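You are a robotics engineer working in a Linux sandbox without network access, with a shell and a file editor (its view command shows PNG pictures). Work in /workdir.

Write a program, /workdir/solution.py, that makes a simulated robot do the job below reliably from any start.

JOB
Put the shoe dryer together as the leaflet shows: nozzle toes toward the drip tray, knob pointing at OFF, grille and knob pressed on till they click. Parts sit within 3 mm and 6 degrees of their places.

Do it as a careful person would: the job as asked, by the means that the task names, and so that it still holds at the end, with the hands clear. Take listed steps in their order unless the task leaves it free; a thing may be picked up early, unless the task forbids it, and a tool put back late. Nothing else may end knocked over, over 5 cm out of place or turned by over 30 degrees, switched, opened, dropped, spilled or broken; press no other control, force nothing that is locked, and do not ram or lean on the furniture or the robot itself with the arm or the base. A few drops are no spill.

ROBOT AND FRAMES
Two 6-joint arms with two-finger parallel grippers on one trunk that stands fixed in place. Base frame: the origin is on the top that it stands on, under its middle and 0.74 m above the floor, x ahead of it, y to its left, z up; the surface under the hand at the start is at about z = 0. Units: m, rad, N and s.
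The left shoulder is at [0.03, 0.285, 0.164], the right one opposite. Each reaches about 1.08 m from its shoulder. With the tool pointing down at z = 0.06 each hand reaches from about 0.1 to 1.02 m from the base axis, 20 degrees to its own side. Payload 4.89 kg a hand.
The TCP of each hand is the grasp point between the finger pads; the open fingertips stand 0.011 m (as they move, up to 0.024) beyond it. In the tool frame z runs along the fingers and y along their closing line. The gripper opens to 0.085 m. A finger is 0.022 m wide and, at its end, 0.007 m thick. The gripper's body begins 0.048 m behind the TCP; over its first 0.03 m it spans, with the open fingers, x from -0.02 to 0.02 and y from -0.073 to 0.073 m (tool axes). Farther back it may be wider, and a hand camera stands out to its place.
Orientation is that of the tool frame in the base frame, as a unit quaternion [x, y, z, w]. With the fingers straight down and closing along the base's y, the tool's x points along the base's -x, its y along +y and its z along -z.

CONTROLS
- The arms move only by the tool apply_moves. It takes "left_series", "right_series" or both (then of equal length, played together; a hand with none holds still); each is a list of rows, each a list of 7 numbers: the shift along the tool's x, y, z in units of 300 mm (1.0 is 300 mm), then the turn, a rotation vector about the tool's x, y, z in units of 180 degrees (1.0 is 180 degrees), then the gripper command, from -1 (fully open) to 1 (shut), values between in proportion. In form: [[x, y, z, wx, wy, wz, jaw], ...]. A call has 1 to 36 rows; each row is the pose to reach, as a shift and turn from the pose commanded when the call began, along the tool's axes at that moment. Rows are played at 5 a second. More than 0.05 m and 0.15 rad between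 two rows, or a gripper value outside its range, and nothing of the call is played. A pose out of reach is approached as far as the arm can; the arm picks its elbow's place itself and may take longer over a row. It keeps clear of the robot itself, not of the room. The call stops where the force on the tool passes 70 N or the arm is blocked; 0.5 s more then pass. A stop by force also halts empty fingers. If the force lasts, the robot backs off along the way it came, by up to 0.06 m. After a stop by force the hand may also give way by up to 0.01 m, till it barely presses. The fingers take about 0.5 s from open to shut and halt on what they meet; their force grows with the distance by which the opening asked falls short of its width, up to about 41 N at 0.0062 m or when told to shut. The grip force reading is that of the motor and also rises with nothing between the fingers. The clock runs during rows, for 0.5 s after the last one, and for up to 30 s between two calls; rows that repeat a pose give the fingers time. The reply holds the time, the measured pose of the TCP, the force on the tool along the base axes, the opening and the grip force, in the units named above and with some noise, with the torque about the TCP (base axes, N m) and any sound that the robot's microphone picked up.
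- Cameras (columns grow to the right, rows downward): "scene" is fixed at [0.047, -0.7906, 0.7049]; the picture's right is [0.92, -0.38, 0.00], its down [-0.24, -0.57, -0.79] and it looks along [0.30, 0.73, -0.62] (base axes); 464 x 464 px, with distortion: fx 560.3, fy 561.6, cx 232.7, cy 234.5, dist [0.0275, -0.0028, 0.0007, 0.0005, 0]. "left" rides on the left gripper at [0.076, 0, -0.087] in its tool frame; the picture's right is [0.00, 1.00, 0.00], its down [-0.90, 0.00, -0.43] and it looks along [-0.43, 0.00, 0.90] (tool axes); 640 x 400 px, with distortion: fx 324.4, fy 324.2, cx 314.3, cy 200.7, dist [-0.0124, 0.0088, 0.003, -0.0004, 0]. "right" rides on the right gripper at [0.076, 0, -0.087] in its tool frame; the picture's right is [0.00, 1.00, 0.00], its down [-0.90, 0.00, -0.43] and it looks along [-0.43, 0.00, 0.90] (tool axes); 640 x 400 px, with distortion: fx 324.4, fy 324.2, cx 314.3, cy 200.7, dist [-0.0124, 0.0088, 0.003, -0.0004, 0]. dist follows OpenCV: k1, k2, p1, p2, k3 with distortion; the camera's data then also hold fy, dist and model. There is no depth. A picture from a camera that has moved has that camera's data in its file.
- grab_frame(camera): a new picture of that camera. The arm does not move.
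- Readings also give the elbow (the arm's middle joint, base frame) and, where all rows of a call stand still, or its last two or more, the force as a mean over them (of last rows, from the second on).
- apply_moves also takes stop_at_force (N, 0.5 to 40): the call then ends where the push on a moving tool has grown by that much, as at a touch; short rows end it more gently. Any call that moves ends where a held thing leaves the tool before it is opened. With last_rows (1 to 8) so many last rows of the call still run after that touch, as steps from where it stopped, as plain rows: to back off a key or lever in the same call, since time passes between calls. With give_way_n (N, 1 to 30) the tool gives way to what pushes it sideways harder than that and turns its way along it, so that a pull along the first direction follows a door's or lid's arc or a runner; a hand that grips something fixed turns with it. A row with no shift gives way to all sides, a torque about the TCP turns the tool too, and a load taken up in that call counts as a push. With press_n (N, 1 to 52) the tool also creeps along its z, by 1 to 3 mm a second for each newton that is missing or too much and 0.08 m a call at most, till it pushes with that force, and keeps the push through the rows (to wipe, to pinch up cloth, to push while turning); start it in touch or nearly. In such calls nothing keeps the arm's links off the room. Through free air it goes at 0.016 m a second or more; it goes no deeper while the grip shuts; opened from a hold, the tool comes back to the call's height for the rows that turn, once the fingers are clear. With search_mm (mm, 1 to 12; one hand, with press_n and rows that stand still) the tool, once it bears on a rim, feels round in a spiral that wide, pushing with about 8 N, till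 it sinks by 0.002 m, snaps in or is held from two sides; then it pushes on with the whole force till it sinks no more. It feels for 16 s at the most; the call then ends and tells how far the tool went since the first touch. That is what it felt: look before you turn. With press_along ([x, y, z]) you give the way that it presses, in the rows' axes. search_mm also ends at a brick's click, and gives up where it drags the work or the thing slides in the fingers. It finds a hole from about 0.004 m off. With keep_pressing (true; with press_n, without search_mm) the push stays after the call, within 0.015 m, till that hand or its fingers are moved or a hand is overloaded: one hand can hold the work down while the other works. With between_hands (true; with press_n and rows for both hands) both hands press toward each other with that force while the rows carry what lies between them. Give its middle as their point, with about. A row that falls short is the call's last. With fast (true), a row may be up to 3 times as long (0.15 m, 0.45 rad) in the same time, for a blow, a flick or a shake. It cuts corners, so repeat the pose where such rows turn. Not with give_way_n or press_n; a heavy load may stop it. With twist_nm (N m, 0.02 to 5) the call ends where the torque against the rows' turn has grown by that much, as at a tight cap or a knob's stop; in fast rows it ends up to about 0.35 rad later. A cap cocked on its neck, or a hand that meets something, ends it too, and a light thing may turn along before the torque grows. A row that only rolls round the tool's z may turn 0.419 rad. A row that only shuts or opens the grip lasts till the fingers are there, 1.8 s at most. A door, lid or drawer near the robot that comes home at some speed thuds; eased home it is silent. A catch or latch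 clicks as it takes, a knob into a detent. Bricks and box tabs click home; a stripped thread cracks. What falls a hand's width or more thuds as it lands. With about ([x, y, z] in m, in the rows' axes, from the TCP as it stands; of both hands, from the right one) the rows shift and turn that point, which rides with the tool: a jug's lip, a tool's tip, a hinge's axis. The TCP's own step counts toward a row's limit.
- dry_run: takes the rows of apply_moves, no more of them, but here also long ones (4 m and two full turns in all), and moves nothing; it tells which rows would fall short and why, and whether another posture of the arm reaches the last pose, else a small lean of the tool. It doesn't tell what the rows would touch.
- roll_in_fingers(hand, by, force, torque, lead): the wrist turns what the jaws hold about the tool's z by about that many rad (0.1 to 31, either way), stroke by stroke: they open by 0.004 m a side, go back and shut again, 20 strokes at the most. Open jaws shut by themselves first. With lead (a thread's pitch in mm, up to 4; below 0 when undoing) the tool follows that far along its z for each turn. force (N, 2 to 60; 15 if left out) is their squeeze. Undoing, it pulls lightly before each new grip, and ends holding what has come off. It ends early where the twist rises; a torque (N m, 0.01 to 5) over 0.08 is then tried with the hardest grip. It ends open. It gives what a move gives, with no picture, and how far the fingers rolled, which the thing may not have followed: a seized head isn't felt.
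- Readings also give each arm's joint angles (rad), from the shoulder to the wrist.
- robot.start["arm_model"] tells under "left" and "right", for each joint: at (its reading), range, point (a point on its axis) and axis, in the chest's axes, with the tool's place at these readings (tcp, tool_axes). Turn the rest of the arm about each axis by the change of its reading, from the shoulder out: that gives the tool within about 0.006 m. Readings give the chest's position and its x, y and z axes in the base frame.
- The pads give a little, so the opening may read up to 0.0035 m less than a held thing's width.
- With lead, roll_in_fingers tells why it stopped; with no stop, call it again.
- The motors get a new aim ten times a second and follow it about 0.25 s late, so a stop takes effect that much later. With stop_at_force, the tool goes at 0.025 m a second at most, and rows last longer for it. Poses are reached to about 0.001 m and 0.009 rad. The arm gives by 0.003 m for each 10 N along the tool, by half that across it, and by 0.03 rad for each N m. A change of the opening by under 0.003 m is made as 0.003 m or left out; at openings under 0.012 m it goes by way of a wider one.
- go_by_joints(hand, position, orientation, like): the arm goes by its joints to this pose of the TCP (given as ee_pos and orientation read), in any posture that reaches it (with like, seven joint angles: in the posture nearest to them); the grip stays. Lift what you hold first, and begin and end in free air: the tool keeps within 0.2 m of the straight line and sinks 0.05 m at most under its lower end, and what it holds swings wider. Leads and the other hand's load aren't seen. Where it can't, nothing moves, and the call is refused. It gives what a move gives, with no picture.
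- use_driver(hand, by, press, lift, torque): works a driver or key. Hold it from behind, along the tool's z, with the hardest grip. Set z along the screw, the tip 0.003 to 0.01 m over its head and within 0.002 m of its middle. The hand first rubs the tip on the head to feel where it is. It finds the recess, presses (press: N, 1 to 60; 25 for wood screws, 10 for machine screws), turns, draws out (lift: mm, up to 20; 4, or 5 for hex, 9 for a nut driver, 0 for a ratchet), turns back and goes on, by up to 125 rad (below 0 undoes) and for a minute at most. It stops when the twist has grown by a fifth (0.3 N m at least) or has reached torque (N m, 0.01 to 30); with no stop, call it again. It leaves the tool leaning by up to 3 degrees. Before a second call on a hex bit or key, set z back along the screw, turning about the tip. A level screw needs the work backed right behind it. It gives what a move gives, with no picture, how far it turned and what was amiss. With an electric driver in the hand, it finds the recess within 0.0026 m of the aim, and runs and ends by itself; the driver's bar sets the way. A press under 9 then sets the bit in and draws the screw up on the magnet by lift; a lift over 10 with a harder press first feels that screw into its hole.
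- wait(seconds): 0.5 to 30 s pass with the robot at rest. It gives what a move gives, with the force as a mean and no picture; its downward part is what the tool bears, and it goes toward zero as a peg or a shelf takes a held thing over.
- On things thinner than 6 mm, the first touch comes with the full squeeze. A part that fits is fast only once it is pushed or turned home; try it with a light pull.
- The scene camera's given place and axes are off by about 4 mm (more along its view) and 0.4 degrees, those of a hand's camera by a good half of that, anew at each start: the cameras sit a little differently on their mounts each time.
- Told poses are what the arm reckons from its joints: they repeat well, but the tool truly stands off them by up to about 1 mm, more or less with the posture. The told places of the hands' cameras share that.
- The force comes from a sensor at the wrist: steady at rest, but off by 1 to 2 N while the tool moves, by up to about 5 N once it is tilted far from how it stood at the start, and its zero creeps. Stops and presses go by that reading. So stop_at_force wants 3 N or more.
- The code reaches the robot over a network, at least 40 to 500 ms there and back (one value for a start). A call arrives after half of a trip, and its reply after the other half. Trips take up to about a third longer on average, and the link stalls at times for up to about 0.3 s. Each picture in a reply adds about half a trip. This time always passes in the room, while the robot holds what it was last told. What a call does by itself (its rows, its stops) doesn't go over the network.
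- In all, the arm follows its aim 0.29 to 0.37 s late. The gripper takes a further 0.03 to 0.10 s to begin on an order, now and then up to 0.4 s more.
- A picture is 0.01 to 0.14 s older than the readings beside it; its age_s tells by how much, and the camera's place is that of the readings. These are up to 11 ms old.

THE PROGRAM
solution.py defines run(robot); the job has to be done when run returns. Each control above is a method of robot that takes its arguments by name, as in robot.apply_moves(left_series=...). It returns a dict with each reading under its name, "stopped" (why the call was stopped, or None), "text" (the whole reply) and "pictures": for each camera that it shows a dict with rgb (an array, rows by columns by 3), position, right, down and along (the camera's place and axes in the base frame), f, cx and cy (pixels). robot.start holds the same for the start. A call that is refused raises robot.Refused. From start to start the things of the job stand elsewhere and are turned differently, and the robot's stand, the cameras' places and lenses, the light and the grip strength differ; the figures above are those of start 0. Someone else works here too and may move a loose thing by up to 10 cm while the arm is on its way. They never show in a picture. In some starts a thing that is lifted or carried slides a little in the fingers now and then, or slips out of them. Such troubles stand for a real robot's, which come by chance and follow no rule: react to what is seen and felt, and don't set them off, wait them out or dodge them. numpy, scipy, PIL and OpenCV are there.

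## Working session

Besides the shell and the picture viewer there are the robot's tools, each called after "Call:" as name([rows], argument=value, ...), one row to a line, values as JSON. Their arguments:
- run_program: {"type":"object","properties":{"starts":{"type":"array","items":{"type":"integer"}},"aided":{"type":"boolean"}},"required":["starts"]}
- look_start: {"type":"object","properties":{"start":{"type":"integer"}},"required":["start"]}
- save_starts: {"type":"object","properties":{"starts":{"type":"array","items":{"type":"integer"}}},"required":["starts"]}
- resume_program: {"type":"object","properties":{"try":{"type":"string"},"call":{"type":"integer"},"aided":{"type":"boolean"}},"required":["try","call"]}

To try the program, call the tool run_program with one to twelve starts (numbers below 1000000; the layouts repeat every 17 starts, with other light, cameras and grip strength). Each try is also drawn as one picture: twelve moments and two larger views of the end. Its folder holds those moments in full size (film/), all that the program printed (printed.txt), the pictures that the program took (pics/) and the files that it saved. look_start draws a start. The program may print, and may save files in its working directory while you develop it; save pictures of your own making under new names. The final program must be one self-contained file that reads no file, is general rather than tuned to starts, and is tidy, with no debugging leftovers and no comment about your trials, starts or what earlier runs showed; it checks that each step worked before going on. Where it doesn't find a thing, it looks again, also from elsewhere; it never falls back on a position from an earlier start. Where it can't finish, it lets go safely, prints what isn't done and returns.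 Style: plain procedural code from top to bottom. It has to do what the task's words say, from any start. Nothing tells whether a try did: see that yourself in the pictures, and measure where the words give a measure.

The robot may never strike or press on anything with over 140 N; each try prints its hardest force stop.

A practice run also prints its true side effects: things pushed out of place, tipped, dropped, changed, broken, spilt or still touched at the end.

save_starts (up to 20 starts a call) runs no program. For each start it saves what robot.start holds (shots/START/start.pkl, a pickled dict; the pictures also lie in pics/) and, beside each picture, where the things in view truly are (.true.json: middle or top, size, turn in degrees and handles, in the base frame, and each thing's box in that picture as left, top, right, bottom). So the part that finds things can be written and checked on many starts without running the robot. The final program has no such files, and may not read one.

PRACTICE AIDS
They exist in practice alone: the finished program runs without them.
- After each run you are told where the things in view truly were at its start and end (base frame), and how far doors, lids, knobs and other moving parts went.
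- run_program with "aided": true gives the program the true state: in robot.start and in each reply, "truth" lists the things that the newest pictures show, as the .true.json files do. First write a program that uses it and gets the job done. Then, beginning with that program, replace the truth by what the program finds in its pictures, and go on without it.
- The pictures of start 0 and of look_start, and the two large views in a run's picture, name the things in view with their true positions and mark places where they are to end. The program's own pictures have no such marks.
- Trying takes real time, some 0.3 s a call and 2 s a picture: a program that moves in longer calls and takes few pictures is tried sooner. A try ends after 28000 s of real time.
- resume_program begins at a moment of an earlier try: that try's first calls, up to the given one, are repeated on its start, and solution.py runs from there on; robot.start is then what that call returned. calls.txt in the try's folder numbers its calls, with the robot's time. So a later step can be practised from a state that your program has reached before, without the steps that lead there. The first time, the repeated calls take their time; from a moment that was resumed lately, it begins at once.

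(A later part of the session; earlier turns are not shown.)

```bash
cd /workdir; cat dev/p6_look.py; grep -n "" runs/026_start86/log.txt | tail -150 | cut -c1-170
```

```text
# ---------------------------------------------------------------- getting about

def route(hand, goal, other_arm):
    blocks, load = obstacles() + [CLUTTER], load_balls(hand)

    def room_at(joints):
        return clearance(hand, joints, blocks, opening_now(hand), load, other_arm)

    return find_path(hand, model_joints(hand), goal, room_at, 0.015) or find_path(hand, model_joints(hand), goal, room_at, 0.005)


def park(hand):
    """Takes the arm to the first waiting posture that it can get to."""
    for joints, _ in parks_for(hand):
        path = route(hand, joints, whole_arm(OTHER[hand]))
        if path:
            follow(hand, path)
            state["parked"].add(hand)
            return


def can_sink(hand, tool, rise):
    """Asks the robot whether the tool can come down from so far above a pose."""
    rows = rows_for(hand, way_down(tool, rise, 0, 0.015), tool_now(hand))
    return "fall short" not in state["robot"].dry_run(**{hand + "_series": rows})["text"]


def go(hand, tool, rise=0.0, insist=True, fetching=None):
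    """Brings the tool so far above a pose, with the way down to it free; the other arm makes way.

    Tells whether there was a way. Unless it is to insist, it gives up where the other arm would have to dodge.
    fetching holds the balls, in the tool frame, of a part that the hand is to lift from down there.
    """
    other, column = OTHER[hand], column_joints(hand, tool, np.linspace(rise, 0, 4))[0]
    load = load_balls(hand)
    if np.isnan(column).any() or clearance(hand, column[0], obstacles() + [CLUTTER], opening_now(hand), load)[0] < 0:
        return False
    load = fetching if load is None else load
    if load is not None:
        load = np.array([np.c_[carry(pose, load[:, :3]), load[:, 3]] for pose in arm_shape(hand, column)[0]])
    for _ in range(2):
        choices = [(None, whole_arm(other))] * (other in state["parked"]) + parks_for(other)[:None if insist else 1]
        gaps = [min(arm_gap(hand, column, balls, load).min(), 0.02) for _, balls in choices]
        for k in np.argsort(-np.array(gaps), kind="stable")[:4]:
            joints, balls = choices[k]
            dodge = gaps[k] > 0.002 and (joints is None or route(other, joints, whole_arm(hand)))
            path = dodge and route(hand, column[0], balls)
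            if path:
                if joints is not None:
                    follow(other, dodge)
                state["parked"] = {other}
                follow(hand, path)
                return not rise or can_sink(hand, tool, rise)
        if not insist or max(gaps, default=0) <= 0.002:
            break
        park(hand)
    return False


def go_over(hand, tool, rise, aim, fetching=None):
    """Brings the tool so far above a pose; where there is no way, that pose is left out of further plans."""
    if not go(hand, tool, rise, fetching=fetching):
        state["balks"][hand].append(tool)
        raise Trouble(f"no way to {aim}")


def rise_clear(hand):
    """Lifts the hand until it and its load are clear of the things below."""
    tool, load = tool_now(hand), load_balls(hand)
    heights = np.arange(0, 0.2, 0.02)
    room = clearance(hand, column_joints(hand, tool, heights)[0], obstacles() + [CLUTTER], opening_now(hand), load)
    height = heights[np.argmax(np.minimum(room, 0.012))]
    if height:
        play(hand, way_down(tool, 0, height, 0.01), stop_at_force=12)


# ---------------------------------------------------------------- looking

COUNTS = {"tray": 1, "nozzle": 2, "wheel": 1, "filter": 1, "grille": 1, "tube": 4, "knob": 1}

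# Places of the left camera, where it looks and the hand's heading; the right camera takes their mirror images.
SURVEYS = [
    [((0.42, 0.3, 0.46), (0.42, 0.37), 0), ((0.45, 0.08, 0.46), (0.47, 0.05), 0), ((0.24, 0.04, 0.42), (0.16, 0.06), 0),
     ((0.26, 0.16, 0.4), (0.13, 0.26), -30), ((0.32, 0.27, 0.44), (0.25, 0.42), 0), ((0.32, 0.52, 0.44), (0.25, 0.5), 0)],
    [((0.5, 0.3, 0.42), (0.6, 0.38), 0), ((0.36, 0.2, 0.4), (0.42, 0.12), 40), ((0.3, -0.1, 0.4), (0.3, -0.2), 0),
     ((0.14, -0.14, 0.4), (0.03, -0.2), 20), ((0.3, -0.3, 0.4), (0.16, -0.45), 30), ((0.38, 0.35, 0.38), (0.36, 0.5), -20)]]


def look(hand, eye, target, yaw):
    """A view from the eye toward the target, or None where the arm can't get there."""
    if hand not in state["held"] and state["jaw"][hand] > -1 and clearance(hand, joints_now(hand), obstacles(), FULL_OPEN)[0] > 0:
        set_jaws(hand, FULL_OPEN)
    along = unit(np.subtract(target, eye))
    for heading_now in np.radians(yaw + np.array([0, 25, -25])):
        camera = shift(*eye)
        right = unit(np.cross([np.cos(heading_now), np.sin(heading_now), 0], along))
        camera[:3, :3] = np.c_[right, np.cross(along, right), along]
        if go(hand, camera @ inverse(state["told mount"][hand]), insist=False):
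            return take_view(hand)
    return None


def survey(places):
    views = [look(hand, eye * MIRROR[hand], np.r_[target, 0] * MIRROR[hand], yaw * MIRROR[hand][1])
             for hand in HANDS for eye, target, yaw in places]
    return [view for view in views if view]


def look_around(point, distance, ways, enough, hands=HANDS):
    """Views of a point from several of the ways (heading, slant), each by the first hand that gets there."""
    views, hands = [], sorted(hands, key=lambda hand: (hand in state["held"], hand in state["parked"]))
    for yaw, slant in ways:
        ahead = np.array([np.cos(np.radians(yaw)), np.sin(np.radians(yaw)), 0])
        eye = point + distance * (UP * np.cos(np.radians(slant)) - ahead * np.sin(np.radians(slant)))
        for hand in hands if len(views) < enough else ():
            view = look(hand, eye, point + 0.02 * ahead, yaw)
            if view:
                views.append(view)
                break
    return views


def move_body(pose):
    """Takes note of the body's pose; the parts that sit in it go along."""
    for thing in state["things"]:
        if thing.get("seat") is not None:
            thing["pose"] = pose @ inverse(state["body"]["pose"]) @ thing["pose"]
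    state["body"]["pose"] = pose


def recheck(views, *skipped):
    """Looks whether the things that the views show still stand where they did. Those that don't are lost."""
    for thing in things_but(*skipped):
        if thing.get("seat") is None:
            fit = fit_thing(views, thing["kind"], thing["pose"], things_but(thing), (7, 4, 3))
            if fit["seen"] > 0.6 and fit["worth"] < 0.4:
                lose(thing)
            elif fit["seen"] > 0.6 and fit["worth"] > 0.75 and thing is not state["body"]:
                thing["pose"] = fit["pose"]


def forget(part):
    state["things"] = [thing for thing in state["things"] if thing is not part]


def lose(thing):
    """Takes note that a thing is no longer where it was, and has to be looked for there."""
    state["lost"].append(middle(thing))
    if thing["pose"][2, 3] > 0.03 and np.linalg.norm(middle(thing)[:2] - state["body"]["pose"][:2, 3]) < 0.25:
        state["doubt"] = True
    if thing["kind"] in COUNTS:
        forget(thing)
    else:
        thing["lost"] = True


def missing():
    kinds = [thing["kind"] for thing in state["things"] if not thing.get("lost")]
    return [kind for kind, count in {"body": 1, "leaflet": 1, **COUNTS}.items() for _ in range(count - kinds.count(kind))]


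def find_large(views, least):
    """Looks in the views for the body and the leaflet, if they are missing."""
    for kind in ("body", "leaflet"):
        if kind in missing() and (kind == "body" or "body" not in missing()):
            if kind == "body":
                found = detect(views, colour_votes(views, []), "body", 1, [], least)
            else:
                found = detect_leaflet(views, state["body"], least)
            if found and kind not in state:
                state[kind] = found[0]
                state["things"].append(found[0])
            elif found:
                if kind == "body":
                    move_body(found[0]["pose"])
                state[kind].update(pose=found[0]["pose"], lost=False)


def find_parts(views, least):
    """Looks in the views for the parts that are missing."""
    kinds = [kind for kind in COUNTS if kind in missing()]
    votes = colour_votes(views, things_but()) if kinds else None
    for kind in kinds:
        bar = least + 0.08 * (KINDS[kind][0] == "dark") - 0.05 * (kind == "filter")
        state["things"] += detect(views, votes, kind, missing().count(kind), things_but(), bar)


def examine(part, views, least):
    """Looks closely at where a part is thought to be, and takes note of it as it lies; tells whether it is there.

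    Where the close views show no better pose, the part has to be worth the least as it was thought to lie.
    """
    forget(part)
    kind, place, first = part["kind"], middle(part), chance.uniform(-25, 25)
    close = look_around(place, 0.25, [(first, 0)] + [(first + yaw, 30) for yaw in (90, -90, 180, 0, 45, -45, 135, -135)], 3)
    far = [view for view in views[::-1] if in_sight(view, place[None], things_but()).any()]
    views += close
    found = detect_closely((close + far)[:3], kind, part["pose"], things_but())
    if found["worth"] < 0.72 or overlaps(found, things_but(), 0.004):
        found = best_fit(views, kind, part["pose"], things_but(), False)
        if found["worth"] < least or overlaps(found, things_but()):
            return False
    state["things"].append(found)
    return True


def explore():
    """Finds the table's edges and all things on it, and calibrates both hand cameras on the way."""
    for hand in HANDS:
        make_view(hand, state["reading"]["pictures"][hand])
    reach = np.max([(balls[:, :2] + balls[:, 3:]).max(0) for balls in map(whole_arm, HANDS)], 0)
    state.update({"far wall": max(0.69, reach[0] + 0.012), "left wall": max(0.54, reach[1] + 0.012), "right edge": 0.66})
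    for hand in HANDS:
        tool = tool_now(hand)
        glide(hand, shift(z=max(0.34 - tool[2, 3], 0)) @ tool)
    views = []
    for places in SURVEYS:
        if "leaflet" not in state:
            views += survey(places)
            measure_table(views, [])
            find_large(views, 0.4)
    if "body" not in state:
        raise Trouble("the dryer body was not found")
    if "leaflet" in state:
        state["unknown"] = []
    body = state["body"]
    for hand in HANDS:
        views += look_around(body["pose"][:3, 3] + 0.06 * UP, 0.26, ((0, 0), (90, 15), (180, 25), (-90, 15)), 4, [hand])
        pose, agreement = calibrate(hand, [view for view in views if view["hand"] == hand], body["pose"], things_but(body))
        if agreement < 0.8:
            print(f"the {hand} camera's views of the body agree poorly")
        body["pose"] = pose
        state["calibrated"].add(hand)
    recheck(views)
    measure_table(views, things_but())
    find_parts(views, 0.6)
    recheck(views)
    if missing():
        views += survey(SURVEYS[1])
        find_parts(views, 0.52)
    for part in things_but():
        if part["kind"] in COUNTS and (part["worth"] < 0.8 or not stands_on_table(part["pose"])):
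            examine(part, views, 0.6)
1442:[762 1857.1]   go right False [109.0, -290.2, 168.2] yaw 84.8 tilt 16.5 cpu 0.0
1443:[762 1857.1]   go left False [124.8, -288.8, 170.1] yaw 111.1 tilt 8.4 cpu 0.0
1444:[762 1857.1]   go left False [138.0, -280.2, 167.9] yaw 137.5 tilt 16.5 cpu 0.0
1445:[762 1857.1]   go left False [109.2, -291.2, 167.8] yaw 84.8 tilt 16.5 cpu 0.0
1446:[762 1857.1]   go right False [173.6, -309.3, 170.5] yaw 21.1 tilt 8.4 cpu 0.0
1447:[762 1857.1]   go right False [182.0, -322.3, 168.3] yaw 47.4 tilt 16.5 cpu 0.0
1448:[763 1863.5]      r look/go/follow 27  [171.7, -293.7, 168.1] F [0.3, 0.1, 0.1] T [0.01, 0.03, 0.01] w 0.0852  
1449:[764 1863.5]      view 238 right examine/look_around/look age 0.111
1450:[764 1863.5]   go right False [102.9, -337.2, 170.5] yaw -158.9 tilt 8.4 cpu 0.0
1451:[764 1863.5]   go right False [94.5, -324.3, 168.3] yaw -132.6 tilt 16.5 cpu 0.0
1452:[764 1863.5]   go right False [105.2, -352.5, 168.2] yaw 174.8 tilt 16.5 cpu 0.0
1453:[764 1863.5]   go left False [103.8, -336.8, 170.1] yaw -158.9 tilt 8.4 cpu 0.0
1454:[764 1863.5]   go left False [95.1, -323.6, 167.9] yaw -132.5 tilt 16.5 cpu 0.0
1455:[764 1863.5]   go left False [106.2, -352.3, 167.8] yaw 174.8 tilt 16.5 cpu 0.0
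1456:[764 1863.5]   go right False [123.1, -358.2, 170.5] yaw -113.9 tilt 8.4 cpu 0.0
1457:[764 1863.5]   go right False [108.0, -354.9, 168.3] yaw -87.6 tilt 16.5 cpu 0.0
1458:[764 1863.5]   go right False [135.6, -367.3, 168.2] yaw -140.2 tilt 16.5 cpu 0.0
1459:[764 1863.5]   go left False [123.4, -357.2, 170.1] yaw -113.9 tilt 8.4 cpu 0.0
1460:[764 1863.5]   go left False [108.0, -354.0, 167.9] yaw -87.5 tilt 16.5 cpu 0.0
1461:[764 1863.5]   go left False [136.1, -366.5, 167.8] yaw -140.2 tilt 16.5 cpu 0.0
1462:[764 1863.5]   go right False [103.4, -308.2, 170.5] yaw 156.1 tilt 8.4 cpu 0.0
1463:[764 1863.5]   go right False [106.6, -293.0, 168.3] yaw -177.6 tilt 16.5 cpu 0.0
1464:[764 1863.5]   go right False [94.2, -320.6, 168.2] yaw 129.8 tilt 16.5 cpu 0.0
1465:[764 1863.5]   go left False [104.4, -308.5, 170.1] yaw 156.1 tilt 8.4 cpu 0.0
1466:[764 1863.5]   go left False [107.6, -293.0, 167.9] yaw -177.5 tilt 16.5 cpu 0.0
1467:[764 1863.5]   go left False [95.0, -321.2, 167.8] yaw 129.8 tilt 16.5 cpu 0.0
1468:[764 1863.5]   go right False [173.1, -338.4, 170.5] yaw -23.9 tilt 8.4 cpu 0.0
1469:[764 1863.5]   go right False [169.9, -353.6, 168.3] yaw 2.4 tilt 16.5 cpu 0.0
1470:[764 1863.5]   go right False [182.3, -326.0, 168.2] yaw -50.2 tilt 16.5 cpu 0.0
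1471:[764 1863.5]   go left False [172.1, -338.1, 170.1] yaw -23.9 tilt 8.4 cpu 0.0
1472:[764 1863.5]   go left False [168.9, -353.6, 167.9] yaw 2.5 tilt 16.5 cpu 0.0
1473:[764 1863.5]   go left False [181.5, -325.4, 167.8] yaw -50.2 tilt 16.5 cpu 0.0
1474:[764 1863.5]   go right False [153.4, -288.4, 170.5] yaw 66.1 tilt 8.4 cpu 0.0
1475:[764 1863.5]   go right False [168.5, -291.6, 168.3] yaw 92.4 tilt 16.5 cpu 0.0
1476:[764 1863.5]   go right False [140.9, -279.2, 168.2] yaw 39.8 tilt 16.5 cpu 0.0
1477:[764 1863.5]   go left False [153.1, -289.4, 170.1] yaw 66.1 tilt 8.4 cpu 0.0
1478:[764 1863.5]   go left False [168.5, -292.6, 167.9] yaw 92.5 tilt 16.5 cpu 0.0
1479:[764 1863.5]   go left False [140.4, -280.1, 167.8] yaw 39.8 tilt 16.5 cpu 0.0
1480:[764 1863.5]   closely nozzle 3 [180.1, -311.2, 54.3] yaw 106.0 tilt 45.8 up -0.70 worth 0.94 [ 137. -323.   30.] TRUE [126.0, -327.0, -35.0] yaw 106.0 tilt 136 cpu 
1481:[764 1863.5]   roughly nozzle 16 [180.1, -311.2, 54.2] yaw 105.9 tilt 45.2 cpu 16
1482:[764 1863.5]   go right False [176.6, -321.9, 172.2] yaw -177.5 tilt 20.8 cpu 0.0
1483:[765 1889.7]      r look/go/follow 27  [172.7, -308.8, 172.3] F [0.3, 0.5, 0.3] T [-0.03, 0.03, 0.03] w 0.0852  
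1484:[766 1889.7]      view 239 right examine/look_around/look age 0.099
1485:[766 1889.7]   go right False [139.0, -361.3, 171.7] yaw -87.5 tilt 8.4 cpu 0.0
1486:[766 1889.7]   go right False [124.0, -365.2, 169.6] yaw -61.2 tilt 16.5 cpu 0.0
1487:[766 1889.7]   go right False [154.2, -364.0, 169.5] yaw -113.9 tilt 16.5 cpu 0.0
1488:[766 1889.7]   go left False [138.9, -360.3, 171.3] yaw -87.5 tilt 8.4 cpu 0.0
1489:[766 1889.7]   go left False [123.6, -364.3, 169.1] yaw -61.2 tilt 16.5 cpu 0.0
1490:[766 1889.7]   go left False [154.4, -363.0, 169.0] yaw -113.8 tilt 16.5 cpu 0.0
1491:[766 1889.7]   go right False [135.2, -285.4, 171.7] yaw 92.5 tilt 8.4 cpu 0.0
1492:[766 1889.7]   go right False [150.1, -281.6, 169.6] yaw 118.8 tilt 16.5 cpu 0.0
1493:[767 1896.5]      r look/go/follow 29  [121.0, -282.8, 169.6] F [-0.3, 0.5, 0.1] T [-0.05, -0.07, 0.04] w 0.0852  
1494:[768 1896.5]      view 240 right examine/look_around/look age 0.111
1495:[768 1896.5]   go right False [175.0, -321.4, 171.7] yaw 2.5 tilt 8.4 cpu 0.0
1496:[768 1896.5]   go right False [178.9, -336.4, 169.6] yaw 28.8 tilt 16.5 cpu 0.0
1497:[769 1904.7]      r look/go/follow 36  [170.9, -300.5, 236.9] F [0.3, 0.3, 0.1] T [-0.03, 0.02, 0.02] w 0.0852  
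1498:[770 1907.2]      r look/go/follow 9  [177.7, -306.2, 169.3] F [0.0, 0.4, 0.0] T [-0.03, 0.0, 0.03] w 0.0852  
1499:[771 1907.2]      view 241 right examine/look_around/look age 0.096
1500:[771 1907.2]   closely nozzle 3 [180.4, -311.2, 54.0] yaw 105.5 tilt 44.2 up -0.72 worth 0.94 [ 138. -323.   29.] TRUE [126.0, -327.0, -35.0] yaw 106.0 tilt 136 cpu 
1501:[772 1917.4]      r look/go/follow 24  [609.1, -395.6, 436.3] F [-0.7, 0.5, -0.9] T [-0.07, -0.16, 0.02] w 0.0852  
1502:[773 1919.5]      l look/go/follow 7  [556.5, 318.7, 321.6] F [-0.8, -1.1, -0.7] T [0.16, -0.11, -0.06] w 0.0849  
1503:[774 1919.5]      view 242 left <lambda>/survey/look age 0.095
1504:[775 1922.1]      l look/go/follow 8  [400.9, 197.8, 291.4] F [0.5, -0.4, 1.0] T [0.1, 0.07, -0.08] w 0.0849  
1505:[776 1922.1]      view 243 left <lambda>/survey/look age 0.105
1506:[776 1922.1]   go left False [331.5, -127.1, 292.2] yaw 173.4 tilt 28.8 cpu 0.0
1507:[776 1922.1]   go left False [328.7, -114.5, 289.1] yaw -162.7 tilt 33.6 cpu 0.0
1508:[776 1922.1]   go left False [328.7, -139.7, 295.4] yaw 150.5 tilt 23.2 cpu 0.0
1509:[777 1926.8]      l look/go/follow 19  [140.3, -146.4, 284.3] F [0.2, 0.1, 1.9] T [0.0, -0.14, -0.04] w 0.0849  
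1510:[778 1926.8]      view 244 left <lambda>/survey/look age 0.115
1511:[779 1930.0]      l look/go/follow 11  [291.0, -324.9, 286.6] F [0.2, 0.0, 2.6] T [0.09, -0.17, -0.07] w 0.0849  
1512:[780 1930.0]      view 245 left <lambda>/survey/look age 0.124
1513:[781 1935.1]      l look/go/follow 21  [403.0, 381.2, 270.4] F [-1.4, -1.9, -0.1] T [0.21, -0.19, -0.26] w 0.0849  
1514:[782 1935.1]      view 246 left <lambda>/survey/look age 0.102
1515:[783 1938.0]      l look/go/follow 10  [593.7, 286.6, 438.0] F [-0.4, -1.7, -1.3] T [0.28, -0.12, 0.11] w 0.0849  
1516:[784 1940.1]      r look/go/follow 7  [556.1, -319.1, 321.9] F [0.7, 0.4, 0.4] T [-0.02, 0.09, 0.0] w 0.0852  
1517:[785 1940.1]      view 247 right <lambda>/survey/look age 0.103
1518:[786 1942.7]      r look/go/follow 8  [399.4, -198.8, 292.6] F [1.7, 1.0, -0.2] T [-0.1, 0.19, 0.16] w 0.0852  
1519:[787 1942.7]      view 248 right <lambda>/survey/look age 0.104
1520:[788 1945.6]      r look/go/follow 10  [329.3, 126.4, 293.7] F [2.1, 1.2, -0.1] T [-0.12, 0.25, 0.15] w 0.0852  
1521:[789 1945.6]      view 249 right <lambda>/survey/look age 0.1
1522:[790 1947.7]      r look/go/follow 6  [138.9, 146.2, 285.5] F [2.5, 1.7, -0.1] T [-0.15, 0.26, 0.24] w 0.0852  
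1523:[791 1947.7]      view 250 right <lambda>/survey/look age 0.112
1524:[791 1947.7]   go right False [290.6, 324.4, 288.6] yaw 160.4 tilt 51.8 cpu 0.0
1525:[791 1947.7]   go right False [294.9, 337.4, 291.9] yaw -167.0 tilt 48.2 cpu 0.0
1526:[792 1950.0]      r look/go/follow 7  [280.9, 313.7, 288.3] F [2.5, 1.8, -0.4] T [-0.09, 0.21, 0.35] w 0.0852  
1527:[793 1950.0]      view 251 right <lambda>/survey/look age 0.124
1528:[794 1955.8]      r look/go/follow 24  [402.4, -382.3, 273.1] F [0.3, 0.8, 0.1] T [-0.05, 0.05, 0.03] w 0.0852  
1529:[795 1955.8]      view 252 right <lambda>/survey/look age 0.109
1530:[795 1955.8]   at seat nozzle 10 False sup 0.12 seen 1.00 worth 0.00 [-119.8, 0.2, 210.0] yaw -0.1 tilt 0.0 TRUE [316.0, -77.0, 210.0] yaw -89.0 tilt 0
1531:[795 1955.8]   roughly nozzle 30 [180.3, -311.3, 54.0] yaw 105.6 tilt 44.7 cpu 27
1532:[795 1955.8]   go right False [176.9, -326.1, 171.6] yaw 176.2 tilt 20.8 cpu 0.0
1533:[796 1988.2]      r look/go/follow 8  [175.2, -313.0, 170.1] F [1.1, 0.8, 0.0] T [-0.09, 0.15, 0.02] w 0.0852  
1534:[797 1988.2]      view 253 right examine/look_around/look age 0.115
1535:[797 1988.2]   go right False [135.2, -361.2, 171.2] yaw -93.8 tilt 8.4 cpu 0.0
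1536:[797 1988.2]   go right False [119.9, -363.4, 169.0] yaw -67.5 tilt 16.5 cpu 0.0
1537:[797 1988.2]   go right False [150.0, -365.6, 168.9] yaw -120.1 tilt 16.5 cpu 0.0
1538:[797 1988.2]   go left False [135.1, -360.2, 170.8] yaw -93.7 tilt 8.4 cpu 0.0
1539:[797 1988.2]   go left False [119.5, -362.5, 168.5] yaw -67.4 tilt 16.5 cpu 0.0
1540:[797 1988.2]   go left False [150.3, -364.6, 168.5] yaw -120.1 tilt 16.5 cpu 0.0
1541:[797 1988.2]   go right False [139.6, -285.4, 171.2] yaw 86.2 tilt 8.4 cpu 0.0
1542:[797 1988.2]   go right False [154.9, -283.2, 169.0] yaw 112.5 tilt 16.5 cpu 0.0
1543:[798 1994.6]      r look/go/follow 27  [125.3, -280.5, 169.8] F [-0.3, 0.2, 0.1] T [0.0, -0.04, 0.05] w 0.0852  
1544:[799 1994.6]      view 254 right examine/look_around/look age 0.095
1545:[799 1994.6]   go right False [175.4, -325.5, 171.2] yaw -3.8 tilt 8.4 cpu 0.0
1546:[799 1994.6]   go right False [177.5, -340.8, 169.0] yaw 22.5 tilt 16.5 cpu 0.0
1547:[800 2002.8]      r look/go/follow 36  [174.6, -307.6, 228.7] F [0.3, 0.5, -0.2] T [-0.06, 0.04, 0.04] w 0.0852  
1548:[801 2004.9]      r look/go/follow 7  [179.3, -310.9, 169.2] F [0.4, 0.3, 0.0] T [-0.02, 0.06, 0.03] w 0.0852  
1549:[802 2004.9]      view 255 right examine/look_around/look age 0.104
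1550:[802 2004.9]   closely nozzle 3 [180.3, -311.3, 54.0] yaw 105.6 tilt 44.3 up -0.72 worth 0.95 [ 138. -323.   29.] TRUE [126.0, -327.0, -35.0] yaw 106.0 tilt 136 cpu 
1551:[802 2004.9]   roughly nozzle 33 [93.5, -337.5, 34.0] yaw -73.0 tilt 68.8 cpu 47
1552:[802 2004.9]   go right False [181.4, -326.0, 171.9] yaw 174.9 tilt 20.8 cpu 0.0
1553:[803 2040.6]      r look/go/follow 24  [179.5, -312.5, 171.9] F [0.7, 0.4, 0.2] T [-0.04, 0.09, 0.02] w 0.0852  
1554:[804 2040.6]      view 256 right examine/look_around/look age 0.098
1555:[804 2040.6]   go right False [138.9, -360.1, 171.5] yaw -95.1 tilt 8.4 cpu 0.0
1556:[804 2040.6]   go right False [123.5, -361.9, 169.3] yaw -68.8 tilt 16.5 cpu 0.0
1557:[804 2040.6]   go right False [153.6, -364.8, 169.2] yaw -121.5 tilt 16.5 cpu 0.0
1558:[804 2040.6]   go left False [138.8, -359.1, 171.1] yaw -95.1 tilt 8.4 cpu 0.0
1559:[804 2040.6]   go left False [123.2, -361.0, 168.8] yaw -68.8 tilt 16.5 cpu 0.0
1560:[804 2040.6]   go left False [153.9, -363.8, 168.8] yaw -121.4 tilt 16.5 cpu 0.0
1561:[804 2040.6]   go right False [145.1, -284.4, 171.5] yaw 84.9 tilt 8.4 cpu 0.0
1562:[804 2040.6]   go right False [160.5, -282.5, 169.3] yaw 111.2 tilt 16.5 cpu 0.0
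1563:[805 2047.0]      r look/go/follow 27  [130.7, -280.1, 169.4] F [-0.6, 0.3, 0.2] T [-0.01, -0.09, 0.05] w 0.0852  
1564:[806 2047.0]      view 257 right examine/look_around/look age 0.098
1565:[806 2047.0]   go right False [179.9, -325.3, 171.5] yaw -5.1 tilt 8.4 cpu 0.0
1566:[806 2047.0]   go right False [181.7, -340.7, 169.3] yaw 21.2 tilt 16.5 cpu 0.0
1567:[807 2055.2]      r look/go/follow 36  [179.7, -306.7, 227.9] F [0.0, 1.1, 0.2] T [-0.13, 0.0, 0.04] w 0.0852  
1568:[808 2057.3]      r look/go/follow 7  [184.8, -310.3, 169.1] F [0.1, 0.8, 0.3] T [-0.09, 0.0, 0.04] w 0.0852  
1569:[809 2057.3]      view 258 right examine/look_around/look age 0.128
1570:[809 2057.3]   closely nozzle 3 [180.3, -311.3, 54.1] yaw 105.6 tilt 44.1 up -0.72 worth 0.93 [ 138. -323.   29.] TRUE [126.0, -327.0, -35.0] yaw 106.0 tilt 136 cpu 
1571:[809 2057.3]   still missing ['nozzle']
1572:[809 2057.3] SEAT 10 nozzle
1573:[809 2057.3]  ! fill_seat no nozzle is within reach
1574:[809 2057.3] PRINT no nozzle is within reach
1575:[809 2057.3] LEAVE
1576:[810 2070.2]      r leave/park/follow 23  [609.7, -395.0, 436.2] F [-0.9, 0.3, -0.5] T [-0.02, -0.17, 0.05] w 0.0852  
1577:[811 2071.4]      l leave/park/follow 2  [593.6, 286.5, 436.9] F [0.1, -1.5, -1.5] T [0.25, -0.07, 0.1] w 0.0849  
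1578:[811 2071.4] PRINT Not done: nozzle
1579:[811 2071.4]    thing body [312.7, 43.4, -0.0] yaw -88.3 tilt 0.0 worth 0.76 seat None
1580:[811 2071.4]    thing leaflet [613.8, 51.6, -0.0] yaw -90.0 tilt 0.0 worth 0.64 seat None
1581:[811 2071.4]    thing tray [223.7, 40.8, 14.0] yaw 91.7 tilt 0.0 worth 0.85 seat 4
1582:[811 2071.4]    thing nozzle [316.1, -76.5, 210.0] yaw -88.3 tilt 0.0 worth 0.98 seat 9
1583:[811 2071.4]    thing wheel [312.7, 43.4, 22.0] yaw 1.4 tilt 0.0 worth 0.96 seat 1
1584:[811 2071.4]    thing filter [310.6, 113.4, 22.0] yaw -88.3 tilt 0.0 worth 0.83 seat 0
1585:[811 2071.4]    thing grille [312.7, 43.4, 54.0] yaw 31.6 tilt 0.0 worth 0.87 seat 3
1586:[811 2071.4]    thing tube [309.3, 163.4, 60.0] yaw 91.7 tilt 0.0 worth 0.86 seat 6
1587:[811 2071.4]    thing tube [309.3, 163.4, 135.0] yaw -88.3 tilt 0.0 worth 0.86 seat 8
1588:[811 2071.4]    thing tube [316.3, -76.5, 60.0] yaw 91.7 tilt 0.0 worth 0.85 seat 5
1589:[811 2071.4]    thing tube [316.1, -76.5, 135.0] yaw 91.7 tilt 0.0 worth 0.82 seat 7
1590:[811 2071.4]    thing knob [304.7, -26.8, 60.0] yaw -88.3 tilt 0.0 worth 0.98 seat 2
1591:[811 2071.4]    walls 0.69 0.6380000000000001 0.531
```

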